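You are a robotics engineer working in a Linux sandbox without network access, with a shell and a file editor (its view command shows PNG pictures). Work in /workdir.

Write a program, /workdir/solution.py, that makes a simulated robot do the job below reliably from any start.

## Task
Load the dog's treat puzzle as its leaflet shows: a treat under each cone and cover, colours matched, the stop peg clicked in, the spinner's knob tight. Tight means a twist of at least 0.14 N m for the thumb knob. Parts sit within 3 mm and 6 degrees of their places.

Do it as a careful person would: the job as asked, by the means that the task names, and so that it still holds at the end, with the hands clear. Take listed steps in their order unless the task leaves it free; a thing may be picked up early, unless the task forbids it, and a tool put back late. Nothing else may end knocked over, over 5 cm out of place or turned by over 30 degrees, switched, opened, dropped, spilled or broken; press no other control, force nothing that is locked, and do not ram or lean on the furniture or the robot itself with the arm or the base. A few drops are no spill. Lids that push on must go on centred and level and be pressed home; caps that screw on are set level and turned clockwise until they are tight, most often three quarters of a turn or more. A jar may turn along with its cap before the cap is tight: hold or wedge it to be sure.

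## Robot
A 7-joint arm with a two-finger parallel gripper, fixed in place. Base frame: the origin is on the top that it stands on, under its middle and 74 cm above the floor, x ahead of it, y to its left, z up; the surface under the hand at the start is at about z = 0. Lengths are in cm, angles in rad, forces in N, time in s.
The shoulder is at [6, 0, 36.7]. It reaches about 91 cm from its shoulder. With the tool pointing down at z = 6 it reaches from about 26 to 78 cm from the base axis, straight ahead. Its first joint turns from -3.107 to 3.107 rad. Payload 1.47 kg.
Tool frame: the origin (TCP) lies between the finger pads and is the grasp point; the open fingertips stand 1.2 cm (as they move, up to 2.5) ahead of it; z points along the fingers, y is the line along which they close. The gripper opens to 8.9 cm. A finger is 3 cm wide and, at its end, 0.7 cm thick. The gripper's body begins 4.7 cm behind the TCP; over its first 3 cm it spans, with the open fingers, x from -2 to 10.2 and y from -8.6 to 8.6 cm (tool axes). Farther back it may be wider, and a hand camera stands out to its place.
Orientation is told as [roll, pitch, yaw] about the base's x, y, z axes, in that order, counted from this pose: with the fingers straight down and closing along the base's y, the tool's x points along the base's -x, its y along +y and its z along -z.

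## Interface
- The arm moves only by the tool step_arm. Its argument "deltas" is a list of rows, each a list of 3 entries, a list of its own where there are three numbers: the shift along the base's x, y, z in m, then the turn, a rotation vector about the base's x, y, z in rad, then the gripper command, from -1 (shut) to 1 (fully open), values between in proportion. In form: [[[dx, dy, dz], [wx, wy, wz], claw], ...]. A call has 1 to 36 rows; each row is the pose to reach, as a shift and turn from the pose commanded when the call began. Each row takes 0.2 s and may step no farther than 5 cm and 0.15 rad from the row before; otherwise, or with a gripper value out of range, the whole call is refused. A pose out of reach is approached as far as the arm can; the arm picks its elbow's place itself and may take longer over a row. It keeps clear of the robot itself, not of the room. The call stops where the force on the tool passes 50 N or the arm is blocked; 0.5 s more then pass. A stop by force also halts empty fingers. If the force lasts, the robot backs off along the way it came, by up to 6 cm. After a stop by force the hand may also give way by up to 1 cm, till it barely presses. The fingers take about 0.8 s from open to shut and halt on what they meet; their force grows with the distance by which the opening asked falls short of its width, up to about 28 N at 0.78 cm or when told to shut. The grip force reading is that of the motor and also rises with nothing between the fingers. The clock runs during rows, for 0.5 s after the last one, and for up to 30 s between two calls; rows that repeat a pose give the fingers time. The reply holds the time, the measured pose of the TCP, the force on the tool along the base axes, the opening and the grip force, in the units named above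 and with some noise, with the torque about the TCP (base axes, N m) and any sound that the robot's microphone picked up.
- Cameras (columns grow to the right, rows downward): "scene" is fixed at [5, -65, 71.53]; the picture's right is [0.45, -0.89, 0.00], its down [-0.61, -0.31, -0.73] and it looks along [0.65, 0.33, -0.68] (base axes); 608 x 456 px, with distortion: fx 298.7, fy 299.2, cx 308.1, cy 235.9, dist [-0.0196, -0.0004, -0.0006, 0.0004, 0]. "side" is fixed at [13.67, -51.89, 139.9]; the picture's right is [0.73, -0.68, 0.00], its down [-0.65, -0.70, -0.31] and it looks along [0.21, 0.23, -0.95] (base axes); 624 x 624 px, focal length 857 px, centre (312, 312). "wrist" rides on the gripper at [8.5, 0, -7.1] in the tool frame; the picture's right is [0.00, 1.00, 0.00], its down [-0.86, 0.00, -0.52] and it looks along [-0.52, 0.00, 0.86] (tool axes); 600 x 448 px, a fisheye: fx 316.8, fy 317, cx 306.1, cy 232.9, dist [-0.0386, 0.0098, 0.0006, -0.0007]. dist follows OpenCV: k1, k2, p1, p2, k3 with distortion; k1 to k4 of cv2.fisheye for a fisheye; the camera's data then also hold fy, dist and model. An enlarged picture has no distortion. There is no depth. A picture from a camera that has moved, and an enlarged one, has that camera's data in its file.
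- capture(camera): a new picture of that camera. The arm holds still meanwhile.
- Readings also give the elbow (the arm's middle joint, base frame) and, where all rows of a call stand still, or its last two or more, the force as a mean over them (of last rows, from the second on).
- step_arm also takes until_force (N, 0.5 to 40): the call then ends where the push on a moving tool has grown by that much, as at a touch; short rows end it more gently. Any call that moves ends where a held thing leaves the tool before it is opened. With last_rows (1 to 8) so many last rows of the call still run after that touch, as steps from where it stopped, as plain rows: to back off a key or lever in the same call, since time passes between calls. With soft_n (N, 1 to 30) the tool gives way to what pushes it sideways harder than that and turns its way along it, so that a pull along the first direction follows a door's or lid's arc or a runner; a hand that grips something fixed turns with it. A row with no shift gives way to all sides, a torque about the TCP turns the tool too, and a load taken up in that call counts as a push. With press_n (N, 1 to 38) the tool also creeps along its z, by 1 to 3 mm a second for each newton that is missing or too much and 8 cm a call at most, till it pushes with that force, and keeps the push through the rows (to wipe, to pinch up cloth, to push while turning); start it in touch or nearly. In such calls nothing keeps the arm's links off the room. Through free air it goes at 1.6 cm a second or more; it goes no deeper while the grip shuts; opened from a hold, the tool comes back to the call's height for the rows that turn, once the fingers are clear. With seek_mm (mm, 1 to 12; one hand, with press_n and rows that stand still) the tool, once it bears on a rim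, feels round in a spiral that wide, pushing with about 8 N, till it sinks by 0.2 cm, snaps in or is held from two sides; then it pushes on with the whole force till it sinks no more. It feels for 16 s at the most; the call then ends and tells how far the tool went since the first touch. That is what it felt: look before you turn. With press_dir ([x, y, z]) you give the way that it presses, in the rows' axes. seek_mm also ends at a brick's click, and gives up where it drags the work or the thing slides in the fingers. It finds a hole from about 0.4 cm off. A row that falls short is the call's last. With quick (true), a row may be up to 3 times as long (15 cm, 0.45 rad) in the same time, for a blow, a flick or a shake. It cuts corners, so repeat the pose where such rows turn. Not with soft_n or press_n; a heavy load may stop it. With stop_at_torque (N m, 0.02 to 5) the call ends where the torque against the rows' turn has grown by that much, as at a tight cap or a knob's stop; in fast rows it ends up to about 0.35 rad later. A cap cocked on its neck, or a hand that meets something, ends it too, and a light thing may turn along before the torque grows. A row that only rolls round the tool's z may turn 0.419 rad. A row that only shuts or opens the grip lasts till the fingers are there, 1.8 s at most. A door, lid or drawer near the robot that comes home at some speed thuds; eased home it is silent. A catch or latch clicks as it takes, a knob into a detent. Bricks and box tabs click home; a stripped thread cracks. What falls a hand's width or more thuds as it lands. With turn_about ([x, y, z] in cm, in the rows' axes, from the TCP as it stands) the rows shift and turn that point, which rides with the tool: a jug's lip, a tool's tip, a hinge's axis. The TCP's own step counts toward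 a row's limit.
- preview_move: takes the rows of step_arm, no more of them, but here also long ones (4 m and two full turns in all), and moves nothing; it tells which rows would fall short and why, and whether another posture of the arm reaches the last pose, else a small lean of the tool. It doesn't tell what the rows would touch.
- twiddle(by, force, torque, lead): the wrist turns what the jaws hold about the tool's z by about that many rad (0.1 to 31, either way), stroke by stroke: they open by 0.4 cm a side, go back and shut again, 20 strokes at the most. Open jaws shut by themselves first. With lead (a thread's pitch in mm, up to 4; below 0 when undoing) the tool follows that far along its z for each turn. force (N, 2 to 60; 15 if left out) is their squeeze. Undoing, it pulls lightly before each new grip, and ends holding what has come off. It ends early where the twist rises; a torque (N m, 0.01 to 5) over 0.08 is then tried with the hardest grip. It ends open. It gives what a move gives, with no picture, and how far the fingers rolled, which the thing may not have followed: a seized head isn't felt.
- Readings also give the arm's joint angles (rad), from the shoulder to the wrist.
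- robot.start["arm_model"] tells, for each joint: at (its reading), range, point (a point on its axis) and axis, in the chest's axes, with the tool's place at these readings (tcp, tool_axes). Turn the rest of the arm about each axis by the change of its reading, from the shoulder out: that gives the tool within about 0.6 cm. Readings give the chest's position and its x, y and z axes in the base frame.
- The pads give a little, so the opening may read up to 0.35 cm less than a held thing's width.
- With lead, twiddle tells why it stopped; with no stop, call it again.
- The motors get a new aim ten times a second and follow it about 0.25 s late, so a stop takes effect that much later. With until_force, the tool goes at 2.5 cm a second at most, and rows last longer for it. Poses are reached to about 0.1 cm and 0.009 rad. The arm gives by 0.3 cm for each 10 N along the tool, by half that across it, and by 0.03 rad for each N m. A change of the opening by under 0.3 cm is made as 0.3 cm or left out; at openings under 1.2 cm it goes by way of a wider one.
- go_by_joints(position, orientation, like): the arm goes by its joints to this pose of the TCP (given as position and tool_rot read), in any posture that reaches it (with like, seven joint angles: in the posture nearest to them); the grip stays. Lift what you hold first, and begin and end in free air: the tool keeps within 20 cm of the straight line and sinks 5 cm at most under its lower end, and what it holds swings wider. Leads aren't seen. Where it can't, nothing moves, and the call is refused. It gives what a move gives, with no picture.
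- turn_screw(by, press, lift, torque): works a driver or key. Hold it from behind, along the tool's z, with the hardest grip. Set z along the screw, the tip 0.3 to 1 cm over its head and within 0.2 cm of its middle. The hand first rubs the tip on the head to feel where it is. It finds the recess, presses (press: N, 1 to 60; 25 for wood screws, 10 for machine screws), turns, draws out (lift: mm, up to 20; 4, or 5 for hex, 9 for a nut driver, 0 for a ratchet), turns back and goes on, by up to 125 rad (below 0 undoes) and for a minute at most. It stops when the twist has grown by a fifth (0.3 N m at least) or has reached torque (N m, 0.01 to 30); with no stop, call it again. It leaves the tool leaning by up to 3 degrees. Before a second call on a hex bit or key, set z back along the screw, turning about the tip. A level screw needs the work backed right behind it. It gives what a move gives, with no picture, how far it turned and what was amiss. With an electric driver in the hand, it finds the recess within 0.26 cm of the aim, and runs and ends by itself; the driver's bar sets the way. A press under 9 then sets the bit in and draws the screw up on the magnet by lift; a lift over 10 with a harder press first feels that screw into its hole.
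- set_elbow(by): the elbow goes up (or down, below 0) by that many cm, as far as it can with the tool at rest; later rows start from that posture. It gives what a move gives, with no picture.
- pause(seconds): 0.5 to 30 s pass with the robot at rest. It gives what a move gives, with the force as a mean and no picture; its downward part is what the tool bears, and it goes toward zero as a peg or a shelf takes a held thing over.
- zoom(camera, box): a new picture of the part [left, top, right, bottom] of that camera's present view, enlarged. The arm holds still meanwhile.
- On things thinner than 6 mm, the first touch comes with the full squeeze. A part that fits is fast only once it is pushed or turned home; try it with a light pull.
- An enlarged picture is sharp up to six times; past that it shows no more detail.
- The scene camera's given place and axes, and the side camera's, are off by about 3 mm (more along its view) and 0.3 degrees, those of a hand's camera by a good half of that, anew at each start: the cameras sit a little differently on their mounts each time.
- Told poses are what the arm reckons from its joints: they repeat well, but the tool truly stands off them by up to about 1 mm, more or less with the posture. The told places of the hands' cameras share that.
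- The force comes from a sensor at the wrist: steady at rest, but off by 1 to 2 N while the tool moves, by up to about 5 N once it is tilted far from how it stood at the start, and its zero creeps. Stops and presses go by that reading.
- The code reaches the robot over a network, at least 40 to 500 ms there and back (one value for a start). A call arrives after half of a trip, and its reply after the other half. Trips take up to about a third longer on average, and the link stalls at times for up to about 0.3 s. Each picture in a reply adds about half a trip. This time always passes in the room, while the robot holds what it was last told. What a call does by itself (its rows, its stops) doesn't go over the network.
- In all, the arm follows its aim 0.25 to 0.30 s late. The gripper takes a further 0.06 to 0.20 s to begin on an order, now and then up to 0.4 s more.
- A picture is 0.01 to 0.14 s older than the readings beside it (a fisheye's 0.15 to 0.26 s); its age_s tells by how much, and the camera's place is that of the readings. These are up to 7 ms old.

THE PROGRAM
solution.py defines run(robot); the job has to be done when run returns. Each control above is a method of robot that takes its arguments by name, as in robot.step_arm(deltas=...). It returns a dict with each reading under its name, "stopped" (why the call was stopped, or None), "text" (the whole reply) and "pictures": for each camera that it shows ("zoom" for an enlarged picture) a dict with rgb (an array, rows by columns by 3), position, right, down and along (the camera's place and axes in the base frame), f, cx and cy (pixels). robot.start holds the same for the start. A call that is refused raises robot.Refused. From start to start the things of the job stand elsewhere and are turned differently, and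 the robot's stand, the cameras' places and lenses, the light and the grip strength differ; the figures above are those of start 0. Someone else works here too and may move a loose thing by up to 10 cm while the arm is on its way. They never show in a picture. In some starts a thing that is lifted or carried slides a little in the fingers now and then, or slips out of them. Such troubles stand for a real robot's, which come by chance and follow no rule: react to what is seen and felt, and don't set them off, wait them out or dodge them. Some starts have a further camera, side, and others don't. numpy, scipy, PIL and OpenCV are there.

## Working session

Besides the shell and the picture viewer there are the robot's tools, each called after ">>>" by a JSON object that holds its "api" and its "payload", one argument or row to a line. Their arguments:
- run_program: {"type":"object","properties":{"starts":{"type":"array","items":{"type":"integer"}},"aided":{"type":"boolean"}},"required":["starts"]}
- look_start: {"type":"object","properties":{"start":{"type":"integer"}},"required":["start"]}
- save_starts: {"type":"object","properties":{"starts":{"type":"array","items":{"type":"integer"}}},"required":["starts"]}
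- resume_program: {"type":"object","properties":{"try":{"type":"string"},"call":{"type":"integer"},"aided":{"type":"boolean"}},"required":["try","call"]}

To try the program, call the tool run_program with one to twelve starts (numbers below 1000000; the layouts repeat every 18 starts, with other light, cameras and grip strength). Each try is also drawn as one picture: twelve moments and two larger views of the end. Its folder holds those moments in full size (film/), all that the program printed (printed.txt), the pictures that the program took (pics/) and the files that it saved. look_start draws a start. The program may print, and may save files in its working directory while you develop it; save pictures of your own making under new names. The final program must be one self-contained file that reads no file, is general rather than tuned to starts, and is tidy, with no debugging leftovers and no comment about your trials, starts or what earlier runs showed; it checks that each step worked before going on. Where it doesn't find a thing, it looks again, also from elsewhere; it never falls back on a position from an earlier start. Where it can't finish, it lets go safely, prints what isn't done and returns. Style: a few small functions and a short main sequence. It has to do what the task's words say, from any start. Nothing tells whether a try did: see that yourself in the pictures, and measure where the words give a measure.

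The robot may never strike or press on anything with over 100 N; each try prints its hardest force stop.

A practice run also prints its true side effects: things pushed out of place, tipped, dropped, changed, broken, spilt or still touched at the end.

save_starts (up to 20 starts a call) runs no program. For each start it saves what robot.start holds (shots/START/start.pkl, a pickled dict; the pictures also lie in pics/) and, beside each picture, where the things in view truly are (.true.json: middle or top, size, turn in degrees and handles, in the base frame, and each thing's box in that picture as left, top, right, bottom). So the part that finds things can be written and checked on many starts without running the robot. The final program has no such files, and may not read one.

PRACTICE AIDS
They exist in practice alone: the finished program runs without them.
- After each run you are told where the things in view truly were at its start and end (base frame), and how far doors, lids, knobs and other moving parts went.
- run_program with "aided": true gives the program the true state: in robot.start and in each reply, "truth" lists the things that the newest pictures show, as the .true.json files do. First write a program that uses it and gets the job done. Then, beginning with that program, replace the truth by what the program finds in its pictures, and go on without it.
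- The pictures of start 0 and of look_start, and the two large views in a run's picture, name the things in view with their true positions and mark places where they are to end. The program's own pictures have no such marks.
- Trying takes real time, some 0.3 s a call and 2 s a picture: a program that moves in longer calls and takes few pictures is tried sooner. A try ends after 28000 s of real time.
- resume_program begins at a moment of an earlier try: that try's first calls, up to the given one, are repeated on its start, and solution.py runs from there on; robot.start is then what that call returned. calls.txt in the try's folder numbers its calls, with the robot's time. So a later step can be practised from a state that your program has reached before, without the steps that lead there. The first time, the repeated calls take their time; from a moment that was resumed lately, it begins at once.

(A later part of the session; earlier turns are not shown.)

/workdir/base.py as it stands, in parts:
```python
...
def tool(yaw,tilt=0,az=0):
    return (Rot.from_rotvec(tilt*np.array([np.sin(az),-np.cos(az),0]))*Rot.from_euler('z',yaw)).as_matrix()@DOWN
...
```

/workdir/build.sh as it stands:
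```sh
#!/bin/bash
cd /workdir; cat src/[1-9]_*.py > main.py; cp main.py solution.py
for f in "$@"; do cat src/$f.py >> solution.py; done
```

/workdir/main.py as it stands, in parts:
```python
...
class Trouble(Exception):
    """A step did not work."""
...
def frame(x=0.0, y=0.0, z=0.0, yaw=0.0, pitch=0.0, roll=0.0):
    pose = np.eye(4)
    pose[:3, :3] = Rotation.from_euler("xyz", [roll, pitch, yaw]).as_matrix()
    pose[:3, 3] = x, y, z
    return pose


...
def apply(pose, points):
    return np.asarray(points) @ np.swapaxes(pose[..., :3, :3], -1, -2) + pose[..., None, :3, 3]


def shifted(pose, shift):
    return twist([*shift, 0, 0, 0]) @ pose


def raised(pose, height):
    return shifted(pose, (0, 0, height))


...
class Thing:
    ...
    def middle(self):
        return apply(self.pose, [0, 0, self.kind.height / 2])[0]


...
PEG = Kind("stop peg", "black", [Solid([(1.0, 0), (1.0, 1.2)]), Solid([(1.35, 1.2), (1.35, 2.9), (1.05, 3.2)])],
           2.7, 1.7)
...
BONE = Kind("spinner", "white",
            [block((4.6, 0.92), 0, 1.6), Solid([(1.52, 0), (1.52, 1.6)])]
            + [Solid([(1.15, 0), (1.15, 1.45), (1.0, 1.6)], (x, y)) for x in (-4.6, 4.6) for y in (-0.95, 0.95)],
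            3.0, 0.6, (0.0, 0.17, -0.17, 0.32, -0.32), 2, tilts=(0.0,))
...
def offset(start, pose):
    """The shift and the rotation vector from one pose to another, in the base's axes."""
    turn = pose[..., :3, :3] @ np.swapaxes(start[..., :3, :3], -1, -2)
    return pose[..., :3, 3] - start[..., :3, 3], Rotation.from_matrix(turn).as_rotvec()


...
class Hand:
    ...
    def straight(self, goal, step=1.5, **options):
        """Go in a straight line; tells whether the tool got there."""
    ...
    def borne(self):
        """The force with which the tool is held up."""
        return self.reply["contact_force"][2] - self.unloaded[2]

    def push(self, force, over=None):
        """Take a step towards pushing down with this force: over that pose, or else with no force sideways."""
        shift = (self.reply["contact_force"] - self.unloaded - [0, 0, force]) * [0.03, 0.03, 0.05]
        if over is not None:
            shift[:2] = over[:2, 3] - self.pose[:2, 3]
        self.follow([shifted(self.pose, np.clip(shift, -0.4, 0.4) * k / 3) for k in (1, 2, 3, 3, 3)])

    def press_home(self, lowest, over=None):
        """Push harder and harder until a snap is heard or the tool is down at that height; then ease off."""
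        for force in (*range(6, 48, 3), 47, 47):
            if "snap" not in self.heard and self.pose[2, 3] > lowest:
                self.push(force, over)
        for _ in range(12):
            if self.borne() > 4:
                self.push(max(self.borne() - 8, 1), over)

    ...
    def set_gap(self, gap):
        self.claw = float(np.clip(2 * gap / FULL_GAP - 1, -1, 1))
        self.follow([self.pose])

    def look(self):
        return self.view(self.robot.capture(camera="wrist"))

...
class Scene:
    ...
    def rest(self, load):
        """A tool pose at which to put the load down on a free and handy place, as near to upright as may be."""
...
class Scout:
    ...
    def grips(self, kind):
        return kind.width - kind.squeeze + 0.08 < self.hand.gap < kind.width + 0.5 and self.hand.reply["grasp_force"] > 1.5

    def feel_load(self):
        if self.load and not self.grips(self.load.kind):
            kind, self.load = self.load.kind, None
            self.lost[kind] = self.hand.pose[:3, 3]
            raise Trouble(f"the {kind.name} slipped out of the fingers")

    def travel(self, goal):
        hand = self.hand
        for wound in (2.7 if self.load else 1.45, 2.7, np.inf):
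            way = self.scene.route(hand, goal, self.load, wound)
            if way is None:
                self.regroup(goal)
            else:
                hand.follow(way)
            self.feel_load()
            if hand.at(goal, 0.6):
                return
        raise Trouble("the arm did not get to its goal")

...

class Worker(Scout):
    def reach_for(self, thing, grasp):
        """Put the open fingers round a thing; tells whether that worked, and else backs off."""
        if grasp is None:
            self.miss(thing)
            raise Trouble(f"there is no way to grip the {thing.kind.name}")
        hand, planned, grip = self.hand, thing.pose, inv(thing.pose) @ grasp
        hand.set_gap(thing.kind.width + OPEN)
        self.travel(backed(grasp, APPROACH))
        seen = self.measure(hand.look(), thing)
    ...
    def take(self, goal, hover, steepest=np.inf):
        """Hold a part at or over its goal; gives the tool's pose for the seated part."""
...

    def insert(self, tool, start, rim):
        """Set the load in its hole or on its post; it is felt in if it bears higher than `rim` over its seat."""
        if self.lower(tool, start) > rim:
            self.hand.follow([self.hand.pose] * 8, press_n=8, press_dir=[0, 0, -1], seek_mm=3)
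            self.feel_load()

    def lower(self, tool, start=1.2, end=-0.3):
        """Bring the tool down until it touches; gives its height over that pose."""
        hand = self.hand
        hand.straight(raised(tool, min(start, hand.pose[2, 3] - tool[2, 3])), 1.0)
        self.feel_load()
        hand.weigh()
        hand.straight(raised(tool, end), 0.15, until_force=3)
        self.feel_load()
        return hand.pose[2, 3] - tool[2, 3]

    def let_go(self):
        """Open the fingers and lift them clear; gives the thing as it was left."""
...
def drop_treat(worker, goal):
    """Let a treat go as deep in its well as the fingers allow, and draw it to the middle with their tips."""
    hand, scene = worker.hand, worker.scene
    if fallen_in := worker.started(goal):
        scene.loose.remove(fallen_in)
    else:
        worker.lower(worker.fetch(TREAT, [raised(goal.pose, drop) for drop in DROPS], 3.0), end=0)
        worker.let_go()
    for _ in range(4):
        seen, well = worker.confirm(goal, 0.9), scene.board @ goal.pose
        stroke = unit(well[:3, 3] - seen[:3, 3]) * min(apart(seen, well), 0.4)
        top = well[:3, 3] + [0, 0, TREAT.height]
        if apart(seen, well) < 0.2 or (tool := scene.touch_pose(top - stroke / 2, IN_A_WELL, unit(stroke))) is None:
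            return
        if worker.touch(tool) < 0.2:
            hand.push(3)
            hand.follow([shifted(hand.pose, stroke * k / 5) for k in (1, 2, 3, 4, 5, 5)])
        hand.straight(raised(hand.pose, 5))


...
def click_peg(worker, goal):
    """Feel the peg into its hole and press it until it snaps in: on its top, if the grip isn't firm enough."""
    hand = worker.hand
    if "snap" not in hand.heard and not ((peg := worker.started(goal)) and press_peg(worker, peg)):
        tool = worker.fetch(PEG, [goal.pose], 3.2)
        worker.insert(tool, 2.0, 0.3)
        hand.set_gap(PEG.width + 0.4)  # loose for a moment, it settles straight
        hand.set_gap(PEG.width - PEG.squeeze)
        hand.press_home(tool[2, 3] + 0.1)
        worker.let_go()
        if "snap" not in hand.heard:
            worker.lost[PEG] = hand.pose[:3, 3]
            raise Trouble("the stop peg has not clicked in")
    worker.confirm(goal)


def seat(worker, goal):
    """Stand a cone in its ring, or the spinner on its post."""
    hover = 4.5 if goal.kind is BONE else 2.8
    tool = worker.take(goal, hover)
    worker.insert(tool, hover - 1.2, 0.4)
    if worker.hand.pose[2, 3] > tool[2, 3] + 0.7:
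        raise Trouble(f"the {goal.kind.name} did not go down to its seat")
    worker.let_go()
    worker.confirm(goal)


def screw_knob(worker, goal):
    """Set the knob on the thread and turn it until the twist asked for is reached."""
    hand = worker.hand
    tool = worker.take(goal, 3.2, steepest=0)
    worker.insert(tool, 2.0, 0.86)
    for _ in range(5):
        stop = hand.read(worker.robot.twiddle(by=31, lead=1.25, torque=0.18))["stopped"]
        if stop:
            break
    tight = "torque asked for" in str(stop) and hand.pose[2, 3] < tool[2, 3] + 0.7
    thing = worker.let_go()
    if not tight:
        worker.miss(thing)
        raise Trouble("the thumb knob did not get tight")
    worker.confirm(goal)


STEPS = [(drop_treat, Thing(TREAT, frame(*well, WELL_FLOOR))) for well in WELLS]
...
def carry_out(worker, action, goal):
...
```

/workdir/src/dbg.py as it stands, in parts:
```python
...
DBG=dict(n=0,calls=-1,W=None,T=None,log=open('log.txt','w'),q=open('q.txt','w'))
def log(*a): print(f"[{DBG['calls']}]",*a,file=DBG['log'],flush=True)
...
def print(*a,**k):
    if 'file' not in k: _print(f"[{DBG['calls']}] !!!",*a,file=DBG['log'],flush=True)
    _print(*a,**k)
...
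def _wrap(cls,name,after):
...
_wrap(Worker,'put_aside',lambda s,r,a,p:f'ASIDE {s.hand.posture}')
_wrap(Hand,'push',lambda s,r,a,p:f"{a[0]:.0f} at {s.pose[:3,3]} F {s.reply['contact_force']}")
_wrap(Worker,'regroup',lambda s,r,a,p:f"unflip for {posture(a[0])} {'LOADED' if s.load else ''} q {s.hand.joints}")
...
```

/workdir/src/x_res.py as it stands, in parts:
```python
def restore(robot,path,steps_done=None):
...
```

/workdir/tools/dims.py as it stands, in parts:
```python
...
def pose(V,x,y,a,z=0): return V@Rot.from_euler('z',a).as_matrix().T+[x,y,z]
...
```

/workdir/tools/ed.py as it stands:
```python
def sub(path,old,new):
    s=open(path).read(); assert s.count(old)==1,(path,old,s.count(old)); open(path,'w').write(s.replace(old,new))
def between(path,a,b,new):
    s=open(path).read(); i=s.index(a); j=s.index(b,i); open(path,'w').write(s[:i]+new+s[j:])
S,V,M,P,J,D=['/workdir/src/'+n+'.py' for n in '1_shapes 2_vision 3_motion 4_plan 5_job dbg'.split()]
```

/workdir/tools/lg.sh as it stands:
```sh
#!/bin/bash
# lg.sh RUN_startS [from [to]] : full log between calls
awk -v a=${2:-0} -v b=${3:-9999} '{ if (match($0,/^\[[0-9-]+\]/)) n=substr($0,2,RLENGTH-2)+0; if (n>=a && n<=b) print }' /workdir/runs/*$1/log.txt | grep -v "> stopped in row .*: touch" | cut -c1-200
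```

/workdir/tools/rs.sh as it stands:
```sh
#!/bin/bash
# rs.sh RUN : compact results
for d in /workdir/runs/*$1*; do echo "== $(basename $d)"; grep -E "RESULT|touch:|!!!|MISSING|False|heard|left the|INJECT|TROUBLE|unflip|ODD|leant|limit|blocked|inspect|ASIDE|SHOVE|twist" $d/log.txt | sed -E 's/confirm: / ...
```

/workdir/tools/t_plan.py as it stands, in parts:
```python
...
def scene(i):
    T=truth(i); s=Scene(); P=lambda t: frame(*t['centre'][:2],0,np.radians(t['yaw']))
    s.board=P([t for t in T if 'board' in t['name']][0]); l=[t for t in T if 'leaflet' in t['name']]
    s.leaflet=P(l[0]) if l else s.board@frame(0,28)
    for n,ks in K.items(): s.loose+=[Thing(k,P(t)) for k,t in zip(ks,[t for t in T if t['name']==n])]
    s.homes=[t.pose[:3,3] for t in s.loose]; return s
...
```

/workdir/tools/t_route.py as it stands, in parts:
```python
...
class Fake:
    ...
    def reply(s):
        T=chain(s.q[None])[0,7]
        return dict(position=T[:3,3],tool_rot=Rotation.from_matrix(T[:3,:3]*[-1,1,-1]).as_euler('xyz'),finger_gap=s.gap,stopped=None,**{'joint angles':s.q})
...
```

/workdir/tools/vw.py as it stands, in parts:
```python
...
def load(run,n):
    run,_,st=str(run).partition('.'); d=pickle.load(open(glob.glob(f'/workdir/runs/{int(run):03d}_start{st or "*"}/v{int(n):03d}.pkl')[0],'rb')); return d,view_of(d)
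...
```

```bash
cd /workdir; python3 -c "
import numpy as np; np.set_printoptions(precision=2,suppress=True,linewidth=170)
a=np.load('runs/037_start5/map.npy').reshape(7,7,9)
print(np.hstack([a[...,2],a[...,5]])); print('Fx Fy'); print(np.hstack([a[...,3],a[...,4]])); print('Mx My');print(np.hstack([a[...,6],a[...,7]]))"; tail -8 runs/037_start5/log.txt | cut -c1-900
```

```text
[[1.2  1.19 1.17 1.19 1.17 1.17 1.16 0.2  0.4  0.5  0.5  0.5  0.5  0.2 ]
 [1.16 1.15 1.15 1.13 1.15 1.13 1.14 0.3  0.4  0.4  0.6  0.4  0.3  0.4 ]
 [1.14 1.13 1.1  1.11 1.12 1.1  1.09 0.   0.3  0.4  0.3  0.5  0.5  0.2 ]
 [1.11 1.1  1.   1.08 1.1  1.12 1.08 0.4  0.2  0.9  0.6  0.4  0.2  0.5 ]
 [1.09 1.   0.83 0.89 1.01 1.06 1.1  0.4  0.4  0.9  0.2  0.2  0.5  0.3 ]
 [1.09 0.98 0.96 0.95 1.04 1.05 1.04 0.3  0.8  0.6  0.3  0.6  0.4  0.5 ]
 [1.07 1.06 1.05 1.03 1.04 1.05 1.05 0.4  0.3  0.5  0.3  0.5  0.2  0.  ]]
Fx Fy
[[ 0.2  0.   0.2  0.  -0.3  0.1  0.2  0.1 -0.1  0.1 -0.1  0.2  0.1  0. ]
 [ 0.   0.   0.1  0.  -0.1  0.1  0.1  0.1 -0.1  0.  -0.1 -0.1  0.1  0. ]
 [-0.1  0.2  0.   0.1  0.1  0.1  0.4  0.2  0.  -0.2 -0.2 -0.2 -0.1 -0.2]
 [ 0.1 -0.2  0.  -0.2  0.   0.1  0.1  0.2  0.   0.9  0.   0.  -0.1  0. ]
 [ 0.   0.7  1.  -0.3 -0.5 -0.3  0.   0.   0.3  0.4  0.6  0.  -0.2 -0.3]
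 [ 0.   0.6  0.1  0.  -0.1  0.   0.1  0.  -0.3  0.   0.1  0.   0.   0.1]
 [ 0.1  0.1 -0.1  0.1 -0.1  0.   0.  -0.2 -0.1  0.   0.  -0.2  0.1  0.2]]
Mx My
[[-0.02  0.02 -0.03  0.01 -0.04 -0.01 -0.01  0.    0.    0.03 -0.02 -0.04  0.02  0.  ]
 [ 0.01  0.03 -0.01  0.    0.02 -0.01 -0.02  0.   -0.04  0.   -0.03 -0.01  0.   -0.02]
 [-0.03  0.01  0.03  0.04  0.    0.02  0.02 -0.02  0.   -0.01 -0.03  0.01  0.    0.05]
 [-0.02  0.    0.02  0.    0.    0.03 -0.01  0.   -0.01  0.02 -0.01  0.    0.    0.02]
 [ 0.    0.01  0.03  0.01 -0.01  0.01  0.02 -0.02  0.03 -0.08  0.   -0.01 -0.02  0.02]
 [ 0.02 -0.03 -0.02 -0.02 -0.01 -0.02 -0.02  0.    0.    0.01  0.02  0.03  0.01  0.04]
 [ 0.01 -0.01  0.03  0.    0.04 -0.04 -0.03  0.02  0.02 -0.02  0.03  0.    0.01 -0.01]]
[138]   > stopped in row 13: touch F [-0.7, -0.5, 0.5] M [0.08, -0.08, -0.02] gap 2.68
[141]   > stopped in row 14: touch F [-0.9, -0.5, 0.6] M [0.08, -0.11, -0.01] gap 2.68
[144]   > stopped in row 13: touch F [-0.7, -0.3, 0.4] M [0.03, -0.1, -0.02] gap 2.68
[147]   > stopped in row 12: touch F [-0.8, -0.2, 0.2] M [0.04, -0.11, -0.02] gap 2.68
[149] [{'name': 'puzzle board', 'centre': [44.3, 14.8, 2.8], 'size': [32.0, 22.0, 5.6], 'yaw': -144.0, 'tilt': 0, 'foot_top_z': [0.0, 5.6]}, {'name': 'stop peg', 'centre': [36.7, 17.0, 4.7], 'size': [2.7, 2.7, 3.2], 'yaw': -166.0, 'tilt': 0, 'foot_top_z': [3.1, 6.3]}] [[ 0.59 -0.81  0.   36.74]
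 [-0.81 -0.59 -0.01 16.92]
 [ 0.01  0.   -1.    7.22]
 [ 0.    0.    0.    1.  ]]
```

```bash
cd /workdir; cat > /tmp/e.py <<'E'
from ed import *
between(J,'    def insert(self, tool, start, rim):','    def lower(','''    def insert(self, tool, start, rim, depth):
        """Feel the load into its hole or onto its post. It is in once it is `depth` lower than where it bears on the
        rim, which is `rim` over its seat, or more if it has slid in the fingers."""
        hand = self.hand
        for aside in ASIDES:
            rim = max(rim, self.lower(shifted(tool, aside), start))
            hand.settle()
            self.feel_load()
            height = hand.pose[2, 3] - tool[2, 3]
            if height < rim - depth:
                return
            hand.pull(raised(hand.pose, max(start - height, 0.5)))
        raise Trouble(f"the {self.load.kind.name} did not go down to its seat")

''')
sub(J,'''class Worker(Scout):
''','''ASIDES = [(0, 0, 0)] + [(0.2 * np.cos(turn), 0.2 * np.sin(turn), 0) for turn in np.radians([0, 180, 60, 240, 120, 300])]


class Worker(Scout):
''')
sub(J,'''        hand = self.hand
        if not hand.straight(goal, 0.4, until_force=7 + np.clip(hand.borne(), 0, 20)) or not self.grips(self.load.kind):''','''        if not self.hand.pull(goal) or not self.grips(self.load.kind):''')
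sub(M,'''    def press_home(self''','''    def settle(self):
        """Push down lightly and give way sideways, until the tool comes to rest; then ease off."""
        for _ in range(12):
            before = self.pose
            self.push(6)
            if self.borne() > 4.5 and np.linalg.norm(offset(before, self.pose)[0]) < 0.03:
                break
        self.push(1)

    def pull(self, goal):
        """Rise to a pose, unless something holds the tool back; tells whether it got there."""
        return self.straight(goal, 0.4, until_force=7 + np.clip(self.borne(), 0, 20))

    def press_home(self''')
sub(J,'''        worker.insert(tool, 2.0, 0.3)
        hand.set_gap(PEG.width + 0.4)  # loose for a moment, it settles straight
        hand.set_gap(PEG.width - PEG.squeeze)
''','''        worker.insert(tool, 2.1, 1.1, 0.45)
''')
between(J,'''    hover = 4.5 if goal.kind is BONE''','''    worker.let_go()''','''    hover, rim = (4.5, 1.6) if goal.kind is BONE else (2.8, 0.75)
    worker.insert(worker.take(goal, hover), hover - 1.1, rim, 0.55 * rim)
''')
sub(J,"worker.insert(tool, 2.0, 0.86)","worker.insert(tool, 2.0, 1.05, 0.2)")
sub(D,"_wrap(Hand,'push'","_wrap(Worker,'insert',lambda s,r,a,p:f'IN at {s.hand.pose[:3,3]-a[0][:3,3]}')\n_wrap(Hand,'push'")
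sub('/workdir/tools/rs.sh',"|ASIDE|","|ASIDE|IN at|")
E
PYTHONPATH=tools python3 /tmp/e.py; cat > src/x_t.py <<'E'

def run(robot):
    w=restore(robot,'/workdir/runs/034_start5/v282.pkl',7); hand=w.hand
    c=hand.pose.copy(); c[:3,3]=[36.50,16.68,5.8]; rng=np.random.default_rng(1)
    for r in (.1,.1,.15,.15,.2,.2,.25,.25,.3,.3,.35,.35):
        a=rng.uniform(0,6.3); t=shifted(c,[r*np.cos(a),r*np.sin(a),0]); log('TRY',r,t[:2,3]-c[:2,3])
        hand.straight(raised(t,2.2))
        try: w.insert(t,2.1,1.1,.45)
        except Trouble: pass
        hand.pull(raised(hand.pose,1.8))
    hand.look(); log([t for t in DBG['T'] if t['name'] in('stop peg','puzzle board')],hand.pose)
E
./build.sh dbg x_res x_t
```

```text
(no output)
```

>>> {"api": "resume_program", "payload": {
  "try": "034_start5",
  "call": 282,
  "aided": true
}}

```text
start 5: the program ran to its end; ended at 1661 s after 474 calls; force stops 0; side effects: puzzle stop is still touched; picture: runs/038_start5/film.png
truly, at the start (base frame, cm): puzzle board middle [44.3, 14.8, 2.8], turned -144.0 degrees; liver treat middle [54.6, 35.7, 0.8], turned -149.0 degrees; liver treat middle [49.4, 41.9, 0.8], turned -110.0 degrees; liver treat middle [59.5, 46.0, 0.8], turned -51.0 degrees; liver treat middle [59.3, 32.2, 0.8], turned 7.0 degrees; liver treat middle [64.8, 34.4, 0.8], turned 7.0 degrees; wooden cone middle [76.9, 28.5, 2.6], turned -136.0 degrees; wooden cone middle [79.0, 36.7, 2.6], turned -165.0 degrees; wooden cone middle [68.9, 24.6, 2.6], turned -152.0 degrees; sliding cover middle [18.9, -10.1, 1.7], turned -145.0 degrees; sliding cover middle [19.8, 6.5, 1.7], turned -137.0 degrees; bone spinner middle [38.0, -20.2, 0.8], turned -103.0 degrees; stop peg middle [24.9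, -0.1, 1.6], turned -109.0 degrees; thumb knob middle [34.6, -10.9, 1.4], turned -149.0 degrees; puzzle leaflet middle [72.7, -4.8, 13.3], turned -119.0 degrees
truly, at the end (base frame, cm): puzzle board middle [44.3, 14.8, 2.8], turned -144.0 degrees; liver treat middle [57.5, 16.2, 1.7], turned -147.0 degrees; liver treat middle [50.7, 18.0, 1.7], turned -97.0 degrees; liver treat middle [50.3, 10.8, 1.7], turned -66.0 degrees; wooden cone middle [76.9, 28.5, 2.6], turned -136.0 degrees; wooden cone middle [79.0, 36.7, 2.6], turned -165.0 degrees; wooden cone middle [68.9, 24.6, 2.6], turned -152.0 degrees; sliding cover middle [50.1, 26.6, 4.4], turned -144.0 degrees; sliding cover middle [43.6, 21.9, 4.4], turned -145.0 degrees; bone spinner middle [38.0, -20.2, 0.8], turned -103.0 degrees; stop peg middle [36.4, 16.7, 5.9], turned -166.0 degrees; thumb knob middle [34.6, -10.9, 1.4], turned -149.0 degrees; puzzle leaflet middle [72.7, -4.8, 13.3], turned -119.0 degrees
```

```bash
cd /workdir; grep -E "TRY|lower:|insert" runs/038_start5/log.txt | sed -E 's/^\[[0-9]+\] //; s/ \(tool z.*//; s/lower: //' | tr '\n' ' ' | sed 's/TRY/\nTRY/g'; echo; tools/lg.sh 038_start5 0 45 | cut -c1-90
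```

```text
TRY 0.1 [-0.1  -0.01] 1.08 1.04 1.13 1.07 1.10 1.08 1.08 insert TROUBLE the stop peg did not go down to its seat  
TRY 0.1 [ 0.1  -0.03] 0.87 1.09 1.02 1.10 1.09 1.02 1.07 insert TROUBLE the stop peg did not go down to its seat  
TRY 0.15 [0.09 0.12] 0.98 1.07 1.07 1.05 0.96 1.07 1.03 insert TROUBLE the stop peg did not go down to its seat  
TRY 0.15 [ 0.14 -0.05] 1.05 1.03 0.91 1.01 0.99 0.92 1.01 insert TROUBLE the stop peg did not go down to its seat  
TRY 0.2 [-0.08  0.18] 1.01 1.02 1.00 0.99 1.01 0.98 0.73 insert TROUBLE the stop peg did not go down to its seat  
TRY 0.2 [-0.18  0.09] 0.99 0.75 0.98 0.99 0.98 0.97 0.85 insert TROUBLE the stop peg did not go down to its seat  
TRY 0.25 [ 0.12 -0.22] 0.98 0.96 0.97 0.98 0.95 0.86 0.95 insert TROUBLE the stop peg did not go down to its seat  
TRY 0.25 [-0.21  0.13] 0.95 0.96 0.95 0.96 0.93 0.95 0.84 insert TROUBLE the stop peg did not go down to its seat  
TRY 0.3 [-0.28 -0.09] 0.92 0.85 0.91 0.91 0.92 0.91 0.92 insert TROUBLE the stop peg did not go down to its seat  
TRY 0.3 [0.3  0.05] 0.91 0.90 0.88 0.89 0.91 0.89 0.91 insert TROUBLE the stop peg did not go down to its seat  
TRY 0.35 [ 0.01 -0.35] 0.88 0.88 0.88 0.80 0.88 0.87 0.87 insert TROUBLE the stop peg did not go down to its seat  
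TRY 0.35 [-0.34 -0.09] 0.85 0.80 insert: IN at [0.35 0.09 0.63] 
[0] TRY 0.1 [-0.1  -0.01]
[3] lower: 1.08 (tool z 5.8)
[4] push: 6 at [36.47 16.71  6.72] F [2.0, 0.3, 2.8]
[5] push: 6 at [36.5  16.7   6.63] F [0.6, 0.1, 4.0]
[6] push: 6 at [36.51 16.7   6.58] F [-0.5, -0.4, 6.8]
[7] push: 6 at [36.51 16.7   6.58] F [-0.5, -0.4, 6.9]
[8] push: 1 at [36.5  16.7   6.65] F [0.0, 0.0, 1.6]
[11] lower: 1.04 (tool z 5.8)
[12] push: 6 at [36.62 16.69  6.84] F [-3.7, -1.8, 9.7]
[13] push: 1 at [36.51 16.66  6.93] F [-0.6, -0.3, 0.1]
[16] lower: 1.13 (tool z 5.8)
[17] push: 6 at [36.25 16.71  6.93] F [-1.0, -1.6, 8.5]
[18] push: 6 at [36.24 16.71  6.93] F [-0.3, -0.9, 5.6]
[19] push: 1 at [36.17 16.7   6.93] F [-0.7, -0.7, 1.2]
[22] lower: 1.07 (tool z 5.8)
[23] push: 6 at [36.52 16.82  6.87] F [-2.0, -1.5, 6.3]
[24] push: 1 at [36.52 16.81  6.86] F [-0.3, -0.2, 0.4]
[27] lower: 1.10 (tool z 5.8)
[28] push: 6 at [36.27 16.54  6.9 ] F [-3.0, -1.1, 9.2]
[29] push: 1 at [36.2  16.5   7.02] F [-0.4, -0.3, 0.1]
[32] lower: 1.08 (tool z 5.8)
[33] push: 6 at [36.33 16.81  6.88] F [-2.4, -1.6, 8.3]
[34] push: 6 at [36.33 16.82  6.88] F [-0.9, -0.8, 5.8]
[35] push: 1 at [36.2  16.75  7.  ] F [-0.5, -0.4, 0.1]
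[38] lower: 1.08 (tool z 5.8)
[39] push: 6 at [36.54 16.5   6.88] F [-3.6, -1.3, 10.1]
[40] push: 6 at [36.52 16.49  6.88] F [0.4, -0.2, 2.7]
[41] push: 6 at [36.52 16.5   6.88] F [-0.2, -0.6, 5.6]
[42] push: 1 at [36.41 16.43  6.89] F [-0.6, -0.5, 0.6]
[43] insert TROUBLE the stop peg did not go down to its seat 
[44] TRY 0.1 [ 0.1  -0.03]
```

```bash
cd /workdir; cat > /tmp/a.py <<'E'
import re,numpy as np
rows=[];cur=None
for l in open('runs/038_start5/log.txt'):
    if 'TRY' in l: print(); print(l.split('] ',1)[1].strip()[:24].ljust(24),end=' ')
    m=re.search(r'push: (\d) at \[(.*?)\]',l)
    if m:
        p=np.array(m[2].split(),float)
        if m[1]=='6': cur=p
        else: print(f'{cur[2]-5.8:.2f}({np.hypot(cur[0]-36.5,cur[1]-16.7):.2f})',end=' ')
E
python3 /tmp/a.py
```

```text
TRY 0.1 [-0.1  -0.01]    0.78(0.01) 1.04(0.12) 1.13(0.26) 1.07(0.12) 1.10(0.28) 1.08(0.21) 1.08(0.20) 
TRY 0.1 [ 0.1  -0.03]    0.75(0.09) 1.09(0.34) 0.74(0.07) 1.09(0.25) 1.09(0.20) 1.02(0.09) 1.07(0.29) 
TRY 0.15 [0.09 0.12]     0.71(0.03) 1.07(0.35) 1.07(0.15) 1.05(0.44) 0.68(0.02) 1.07(0.27) 1.03(0.17) 
TRY 0.15 [ 0.14 -0.05]   1.05(0.26) 1.03(0.36) 0.62(0.04) 1.01(0.28) 0.99(0.33) 0.91(0.05) 1.01(0.33) 
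TRY 0.2 [-0.08  0.18]    1.01(0.17) 1.02(0.20) 1.00(0.29) 0.99(0.39) 1.01(0.16) 0.98(0.34) 0.65(0.04) 
TRY 0.2 [-0.18  0.09]    0.99(0.22) 0.64(0.02) 0.98(0.35) 0.99(0.25) 0.98(0.25) 0.97(0.34) 0.64(0.04) 
TRY 0.25 [ 0.12 -0.22]   0.98(0.26) 0.96(0.49) 0.97(0.22) 0.98(0.25) 0.95(0.42) 0.62(0.01) 0.95(0.51) 
TRY 0.25 [-0.21  0.13]   0.95(0.21) 0.96(0.16) 0.95(0.40) 0.96(0.29) 0.93(0.30) 0.95(0.40) 0.55(0.03) 
TRY 0.3 [-0.28 -0.09]    0.91(0.22) 0.55(0.04) 0.91(0.46) 0.91(0.13) 0.92(0.48) 0.91(0.34) 0.92(0.28) 
TRY 0.3 [0.3  0.05]      0.91(0.29) 0.90(0.58) 0.88(0.14) 0.89(0.50) 0.91(0.27) 0.89(0.28) 0.91(0.50) 
TRY 0.35 [ 0.01 -0.35]   0.87(0.35) 0.88(0.48) 0.88(0.38) 0.80(0.13) 0.88(0.54) 0.86(0.21) 0.87(0.56) 
TRY 0.35 [-0.34 -0.09]   0.85(0.31) 0.50(0.02) 
```

```bash
cd /workdir; cat > /tmp/e.py <<'E'
from ed import *
between(M,'    def settle(self):','    def pull(','''    def settle(self):
        """Push down lightly and give way sideways until the tool is at rest, then ease off; gives its height at rest."""
        for _ in range(12):
            self.push(6)
            if np.linalg.norm(self.reply["contact_force"] - self.unloaded - [0, 0, 6]) < 1.2:
                break
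        height = self.pose[2, 3]
        self.push(2)
        return height

''')
sub(M,"[0.03, 0.03, 0.05]","[0.03, 0.03, 0.04]")
sub(J,'''            hand.settle()
            self.feel_load()
            height = hand.pose[2, 3] - tool[2, 3]
''','''            height = hand.settle() - tool[2, 3]
            self.feel_load()
''')
between(J,'ASIDES = ','class Worker','''ASIDES = [(0, 0, 0)] + [radius * frame(yaw=np.radians(first + turn))[:3, 0]  # where a hole is felt for
                        for radius, first in ((0.18, 0), (0.32, 30)) for turn in (0, 180, 60, 240, 120, 300)]


''')
sub(J,"worker.insert(tool, 2.1, 1.1, 0.45)","worker.insert(tool, 2.1, 1.1, 0.22)")
E
PYTHONPATH=tools python3 /tmp/e.py; cat > src/x_t.py <<'E'

def run(robot):
    w=restore(robot,'/workdir/runs/034_start5/v282.pkl',7); hand=w.hand
    c=hand.pose.copy(); c[:3,3]=[36.50,16.70,5.78]; rng=np.random.default_rng(1)
    for r in (.1,.1,.13,.15,.2,.2,.25,.3,.35,.1):
        a=rng.uniform(0,6.3); t=shifted(c,[r*np.cos(a),r*np.sin(a),0]); log('TRY',r,t[:2,3]-c[:2,3])
        hand.pull(raised(hand.pose,1.3)); hand.straight(raised(t,2.2))
        try: w.insert(t,2.1,1.1,.22)
        except Trouble: pass
    hand.press_home(5.7); w.let_go()
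    hand.look(); log([t for t in DBG['T'] if t['name'] in('stop peg',)])
E
./build.sh dbg x_res x_t
```

```text
(no output)
```

>>> {"api": "resume_program", "payload": {
  "try": "034_start5",
  "call": 282,
  "aided": true
}}

```text
start 5: the program ran to its end; ended at 1312 s after 310 calls; force stops 0; side effects: none; picture: runs/039_start5/film.png
truly, at the start (base frame, cm): puzzle board middle [44.3, 14.8, 2.8], turned -144.0 degrees; liver treat middle [54.6, 35.7, 0.8], turned -149.0 degrees; liver treat middle [49.4, 41.9, 0.8], turned -110.0 degrees; liver treat middle [59.5, 46.0, 0.8], turned -51.0 degrees; liver treat middle [59.3, 32.2, 0.8], turned 7.0 degrees; liver treat middle [64.8, 34.4, 0.8], turned 7.0 degrees; wooden cone middle [76.9, 28.5, 2.6], turned -136.0 degrees; wooden cone middle [79.0, 36.7, 2.6], turned -165.0 degrees; wooden cone middle [68.9, 24.6, 2.6], turned -152.0 degrees; sliding cover middle [18.9, -10.1, 1.7], turned -145.0 degrees; sliding cover middle [19.8, 6.5, 1.7], turned -137.0 degrees; bone spinner middle [38.0, -20.2, 0.8], turned -103.0 degrees; stop peg middle [24.9, -0.1, 1.6], turned -109.0 degrees; thumb knob middle [34.6, -10.9, 1.4], turned -149.0 degrees; puzzle leaflet middle [72.7, -4.8, 13.3], turned -119.0 degrees
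truly, at the end (base frame, cm): puzzle board middle [44.3, 14.8, 2.8], turned -144.0 degrees; liver treat middle [57.6, 16.2, 1.7], turned -147.0 degrees; liver treat middle [50.8, 18.0, 1.7], turned -97.0 degrees; liver treat middle [50.3, 10.8, 1.7], turned -66.0 degrees; wooden cone middle [76.9, 28.5, 2.6], turned -136.0 degrees; wooden cone middle [79.0, 36.7, 2.6], turned -165.0 degrees; wooden cone middle [68.9, 24.6, 2.6], turned -152.0 degrees; sliding cover middle [50.1, 26.6, 4.4], turned -145.0 degrees; sliding cover middle [43.7, 22.0, 4.4], turned -145.0 degrees; bone spinner middle [38.0, -20.2, 0.8], turned -103.0 degrees; stop peg middle [36.5, 16.8, 3.1], turned -167.0 degrees; thumb knob middle [34.6, -10.9, 1.4], turned -149.0 degrees; puzzle leaflet middle [72.7, -4.8, 13.3], turned -119.0 degrees
```

```bash
cd /workdir; sed -i "s/038_start5/039_start5/; s/m\[1\]=='6'/m[1]=='6'/" /tmp/a.py; python3 /tmp/a.py; echo; tail -22 runs/039_start5/log.txt | cut -c1-150; grep -c "push: 6" runs/039_start5/log.txt; grep -c "lower:" runs/039_start5/log.txt
```

```text
TRY 0.1 [-0.1  -0.01]    0.77(0.04) 
TRY 0.1 [ 0.1  -0.03]    0.79(0.02) 
TRY 0.13 [0.08 0.1 ]     0.77(0.02) 
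TRY 0.15 [ 0.14 -0.05]   1.10(0.17) 1.12(0.29) 0.79(0.04) 
TRY 0.2 [-0.08  0.18]    1.11(0.24) 1.10(0.24) 1.11(0.30) 1.11(0.31) 1.08(0.13) 1.09(0.39) 0.75(0.07) 
TRY 0.2 [-0.18  0.09]    1.11(0.17) 0.72(0.07) 
TRY 0.25 [ 0.12 -0.22]   1.09(0.23) 1.07(0.35) 1.07(0.21) 1.07(0.28) 1.07(0.36) 0.69(0.05) 
TRY 0.3 [-0.25  0.16]    1.06(0.28) 1.07(0.17) 1.06(0.40) 1.03(0.36) 1.06(0.27) 1.05(0.45) 1.02(0.08) 1.04(0.28) 1.02(0.51) 1.03(0.50) 1.01(0.27) 1.01(0.60) 0.67(0.07) 
TRY 0.35 [-0.33 -0.11]   1.00(0.30) 0.99(0.12) 1.00(0.54) 1.00(0.24) 1.01(0.43) 0.99(0.36) 0.99(0.29) 0.64(0.06) 
TRY 0.1 [0.1  0.02]      0.64(0.04) 0.63(0.04) 0.63(0.04) 
[288] insert: IN at [0.39 0.08 0.67]
[288] TRY 0.1 [0.1  0.02]
[292]   > stopped in row 12: touch F [-0.8, -0.3, 1.7] M [0.05, -0.05, -0.01] gap 2.68
[292] lower: 0.76 (tool z 5.8)
[293] push: 6 at [36.55 16.69  6.47] F [-1.5, -0.8, 4.9]
[294] push: 6 at [36.56 16.69  6.44] F [-1.9, -1.1, 6.3]
[295] push: 6 at [36.54 16.69  6.44] F [-1.0, -0.9, 6.0]
[296] push: 2 at [36.53 16.68  6.51] F [1.8, 0.3, 2.4]
[296] insert: IN at [-0.07 -0.04  0.73]
[297] push: 6 at [36.54 16.69  6.43] F [-0.3, -0.6, 6.7]
[298] push: 9 at [36.53 16.7   6.33] F [-0.7, -0.9, 8.5]
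[299] push: 12 at [36.57 16.69  6.16] F [0.1, -0.7, 7.2]
[300] push: 15 at [36.58 16.7   6.12] F [-3.2, 0.2, 14.5]
[301] push: 18 at [36.57 16.71  6.07] F [-2.3, -1.9, 17.9]
[302] push: 21 at [36.58 16.69  6.01] F [-3.0, -2.2, 20.4]
[303] push: 24 at [36.56 16.66  5.98] F [-3.0, -1.2, 22.7]
[304] push: 27 at [36.55 16.66  5.97] F [-1.7, -2.7, 25.5]
[305]   > heard: snap F [-1.4, 0.1, 22.0] M [-0.06, 0.01, -0.03] gap 2.68
[305] push: 30 at [36.54 16.66  5.56] F [-1.4, 0.1, 22.0]
[306] push: 14 at [36.54 16.66  5.56] F [0.7, 1.3, 13.4]
[307] push: 5 at [36.54 16.66  5.56] F [4.7, 3.2, 0.8]
[310] [{'name': 'stop peg', 'centre': [36.5, 16.8, 3.1], 'size': [2.7, 2.7, 3.2], 'yaw': -167.0, 'tilt': 0, 'foot_top_z': [1.5, 4.7]}]
115
43
```

```bash
cd /workdir
cat > src/x_t.py <<'E'

CASES={539.2:('034_start0/v237',7),593.5:('034_start4/v293',7),1049.7:('034_start1/v490',10),861.7:('034_start0/v372',9)}
def run(robot):
    key=min(CASES,key=lambda t:abs(t-robot.start['time'])); name,k=CASES[key]
    w=restore(robot,f'/workdir/runs/{name}.pkl',k); hand=w.hand; kind=STEPS[k][1].kind
    try:
        w.load=None; w.lost[kind]=apply(w.scene.board,STEPS[k][1].middle())[0]
        carry_out(w,*STEPS[k])
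    except Exception: print(traceback.format_exc())
E
./build.sh dbg x_res x_t
```

```text
(no output)
```

>>> {"api": "resume_program", "payload": {
  "try": "034_start0",
  "call": 237,
  "aided": true
}}

```text
start 0: the program ran to its end; ended at 2334 s after 616 calls; force stops 0; side effects: none; picture: runs/040_start0/film.png
truly, at the start (base frame, cm): puzzle board middle [48.7, -16.6, 2.8], turned -46.0 degrees; liver treat middle [30.3, -19.6, 0.8], turned -22.0 degrees; liver treat middle [28.5, -3.8, 0.8], turned -25.0 degrees; liver treat middle [22.3, 5.9, 0.8], turned 1.0 degrees; liver treat middle [36.8, 0.7, 0.8], turned 63.0 degrees; liver treat middle [32.2, 5.4, 0.8], turned 131.0 degrees; wooden cone middle [37.1, 11.0, 2.6], turned -55.0 degrees; wooden cone middle [32.3, 17.6, 2.6], turned -78.0 degrees; wooden cone middle [40.8, 4.8, 2.6], turned -50.0 degrees; sliding cover middle [54.6, -43.7, 1.7], turned -18.0 degrees; sliding cover middle [63.3, -33.7, 1.7], turned -31.0 degrees; bone spinner middle [83.3, -23.4, 0.8], turned -54.0 degrees; stop peg middle [72.2, -33.1, 1.6], turned -61.0 degrees; thumb knob middle [78.1, -31.0, 1.4], turned -77.0 degrees; puzzle leaflet middle [62.8, 9.8, 13.3], turned -53.0 degrees
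truly, at the end (base frame, cm): puzzle board middle [48.7, -16.7, 2.8], turned -46.0 degrees; liver treat middle [45.6, -3.7, 1.7], turned -1.0 degrees; liver treat middle [51.7, -9.9, 1.7], turned -32.0 degrees; liver treat middle [41.8, -18.4, 1.7], turned 57.0 degrees; liver treat middle [36.2, -12.5, 1.7], turned 82.0 degrees; liver treat middle [44.6, -10.6, 1.7], turned 108.0 degrees; wooden cone middle [37.1, 11.0, 2.6], turned -55.0 degrees; wooden cone middle [32.3, 17.6, 2.6], turned -78.0 degrees; wooden cone middle [40.8, 4.8, 2.6], turned -50.0 degrees; sliding cover middle [36.1, -12.7, 4.4], turned -46.0 degrees; sliding cover middle [41.8, -18.4, 4.4], turned -45.0 degrees; bone spinner middle [83.3, -23.4, 0.8], turned -54.0 degrees; stop peg middle [47.3, -24.4, 3.8], turned -112.0 degrees; thumb knob middle [78.1, -31.0, 1.4], turned -77.0 degrees; puzzle leaflet middle [62.8, 9.8, 13.3], turned -53.0 degrees
Trying again: the stop peg slipped out of the fingers.
Trying again: the stop peg could not be picked up.
Trying again: the stop peg could not be picked up.
Trying again: the stop peg could not be picked up.
Trying again: the stop peg could not be picked up.
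Traceback (most recent call last):
  File "solution.py", line 1714, in run
    carry_out(w,*STEPS[k])
    ~~~~~~~~~^^^^^^^^^^^^^
  File "solution.py", line 1579, in carry_out
    action(worker, goal)
    ~~~~~~^^^^^^^^^^^^^^
  File "solution.py", line 1533, in click_peg
    tool = worker.fetch(PEG, [goal.pose], 3.2)
  File "solution.py", line 1385, in fetch
    raise Trouble(f"the {kind.name} could not be picked up")
<run_path>.Trouble: the stop peg could not be picked up
```

>>> {"api": "resume_program", "payload": {
  "try": "034_start0",
  "call": 377,
  "aided": true
}}

```text
start 0: the program ran to its end; ended at 1055 s after 84 calls; force stops 0; side effects: none; picture: runs/041_start0/film.png
truly, at the start (base frame, cm): puzzle board middle [48.7, -16.6, 2.8], turned -46.0 degrees; liver treat middle [30.3, -19.6, 0.8], turned -22.0 degrees; liver treat middle [28.5, -3.8, 0.8], turned -25.0 degrees; liver treat middle [22.3, 5.9, 0.8], turned 1.0 degrees; liver treat middle [36.8, 0.7, 0.8], turned 63.0 degrees; liver treat middle [32.2, 5.4, 0.8], turned 131.0 degrees; wooden cone middle [37.1, 11.0, 2.6], turned -55.0 degrees; wooden cone middle [32.3, 17.6, 2.6], turned -78.0 degrees; wooden cone middle [40.8, 4.8, 2.6], turned -50.0 degrees; sliding cover middle [54.6, -43.7, 1.7], turned -18.0 degrees; sliding cover middle [63.3, -33.7, 1.7], turned -31.0 degrees; bone spinner middle [83.3, -23.4, 0.8], turned -54.0 degrees; stop peg middle [72.2, -33.1, 1.6], turned -61.0 degrees; thumb knob middle [78.1, -31.0, 1.4], turned -77.0 degrees; puzzle leaflet middle [62.8, 9.8, 13.3], turned -53.0 degrees
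truly, at the end (base frame, cm): puzzle board middle [48.6, -16.6, 2.8], turned -46.0 degrees; liver treat middle [45.6, -3.7, 1.7], turned -1.0 degrees; liver treat middle [44.6, -10.6, 1.7], turned 108.0 degrees; wooden cone middle [37.1, 11.0, 2.6], turned -55.0 degrees; wooden cone middle [51.7, -10.0, 5.3], turned 159.0 degrees; wooden cone middle [47.8, -12.5, 5.9], turned -82.0 degrees; sliding cover middle [36.1, -12.6, 4.4], turned -46.0 degrees; sliding cover middle [41.8, -18.4, 4.4], turned -45.0 degrees; bone spinner middle [83.3, -23.4, 0.8], turned -54.0 degrees; stop peg middle [47.8, -24.7, 3.1], turned -71.0 degrees; thumb knob middle [78.1, -31.0, 1.4], turned -77.0 degrees; puzzle leaflet middle [62.8, 9.8, 13.3], turned -53.0 degrees
Trying again: the blue cone slipped out of the fingers.
```

>>> {"api": "resume_program", "payload": {
  "try": "034_start1",
  "call": 493,
  "aided": true
}}

```text
start 1: the program ran to its end; ended at 1146 s after 46 calls; force stops 0; side effects: none; picture: runs/042_start1/film.png
truly, at the start (base frame, cm): puzzle board middle [21.6, -42.6, 2.8], turned -97.0 degrees; liver treat middle [3.1, -30.0, 0.8], turned -83.0 degrees; liver treat middle [7.5, -19.2, 0.8], turned -70.0 degrees; liver treat middle [20.7, -4.5, 0.8], turned -6.0 degrees; liver treat middle [14.1, -20.3, 0.8], turned 31.0 degrees; liver treat middle [22.5, -18.7, 0.8], turned 35.0 degrees; wooden cone middle [39.1, -15.5, 2.6], turned -104.0 degrees; wooden cone middle [26.5, -7.8, 2.6], turned -106.0 degrees; wooden cone middle [31.3, -19.4, 2.6], turned -64.0 degrees; sliding cover middle [5.7, -77.4, 1.7], turned -103.0 degrees; sliding cover middle [2.8, -62.1, 1.7], turned -98.0 degrees; bone spinner middle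 [31.2, -68.0, 0.8], turned -74.0 degrees; stop peg middle [24.1, -68.1, 1.6], turned -75.0 degrees; thumb knob middle [15.8, -75.8, 1.4], turned -108.0 degrees
truly, at the end (base frame, cm): puzzle board middle [21.6, -42.6, 2.8], turned -97.0 degrees; liver treat middle [23.5, -35.7, 1.7], turned -56.0 degrees; liver treat middle [28.7, -40.8, 1.7], turned -54.0 degrees; liver treat middle [15.9, -38.2, 1.7], turned 4.0 degrees; liver treat middle [29.9, -31.8, 1.7], turned 50.0 degrees; liver treat middle [16.8, -30.4, 1.7], turned 84.0 degrees; wooden cone middle [29.6, -31.9, 5.3], turned -122.0 degrees; wooden cone middle [28.6, -40.8, 5.3], turned -167.0 degrees; wooden cone middle [23.7, -35.8, 5.3], turned -90.0 degrees; sliding cover middle [16.8, -30.3, 4.4], turned -96.0 degrees; sliding cover middle [15.9, -38.4, 4.4], turned -97.0 degrees; bone spinner middle [31.2, -68.0, 0.8], turned -74.0 degrees; stop peg middle [14.9, -47.0, 3.1], turned 7.0 degrees; thumb knob middle [15.8, -75.8, 1.4], turned -108.0 degrees; puzzle leaflet middle [50.2, -53.5, 13.3], turned -92.0 degrees
```

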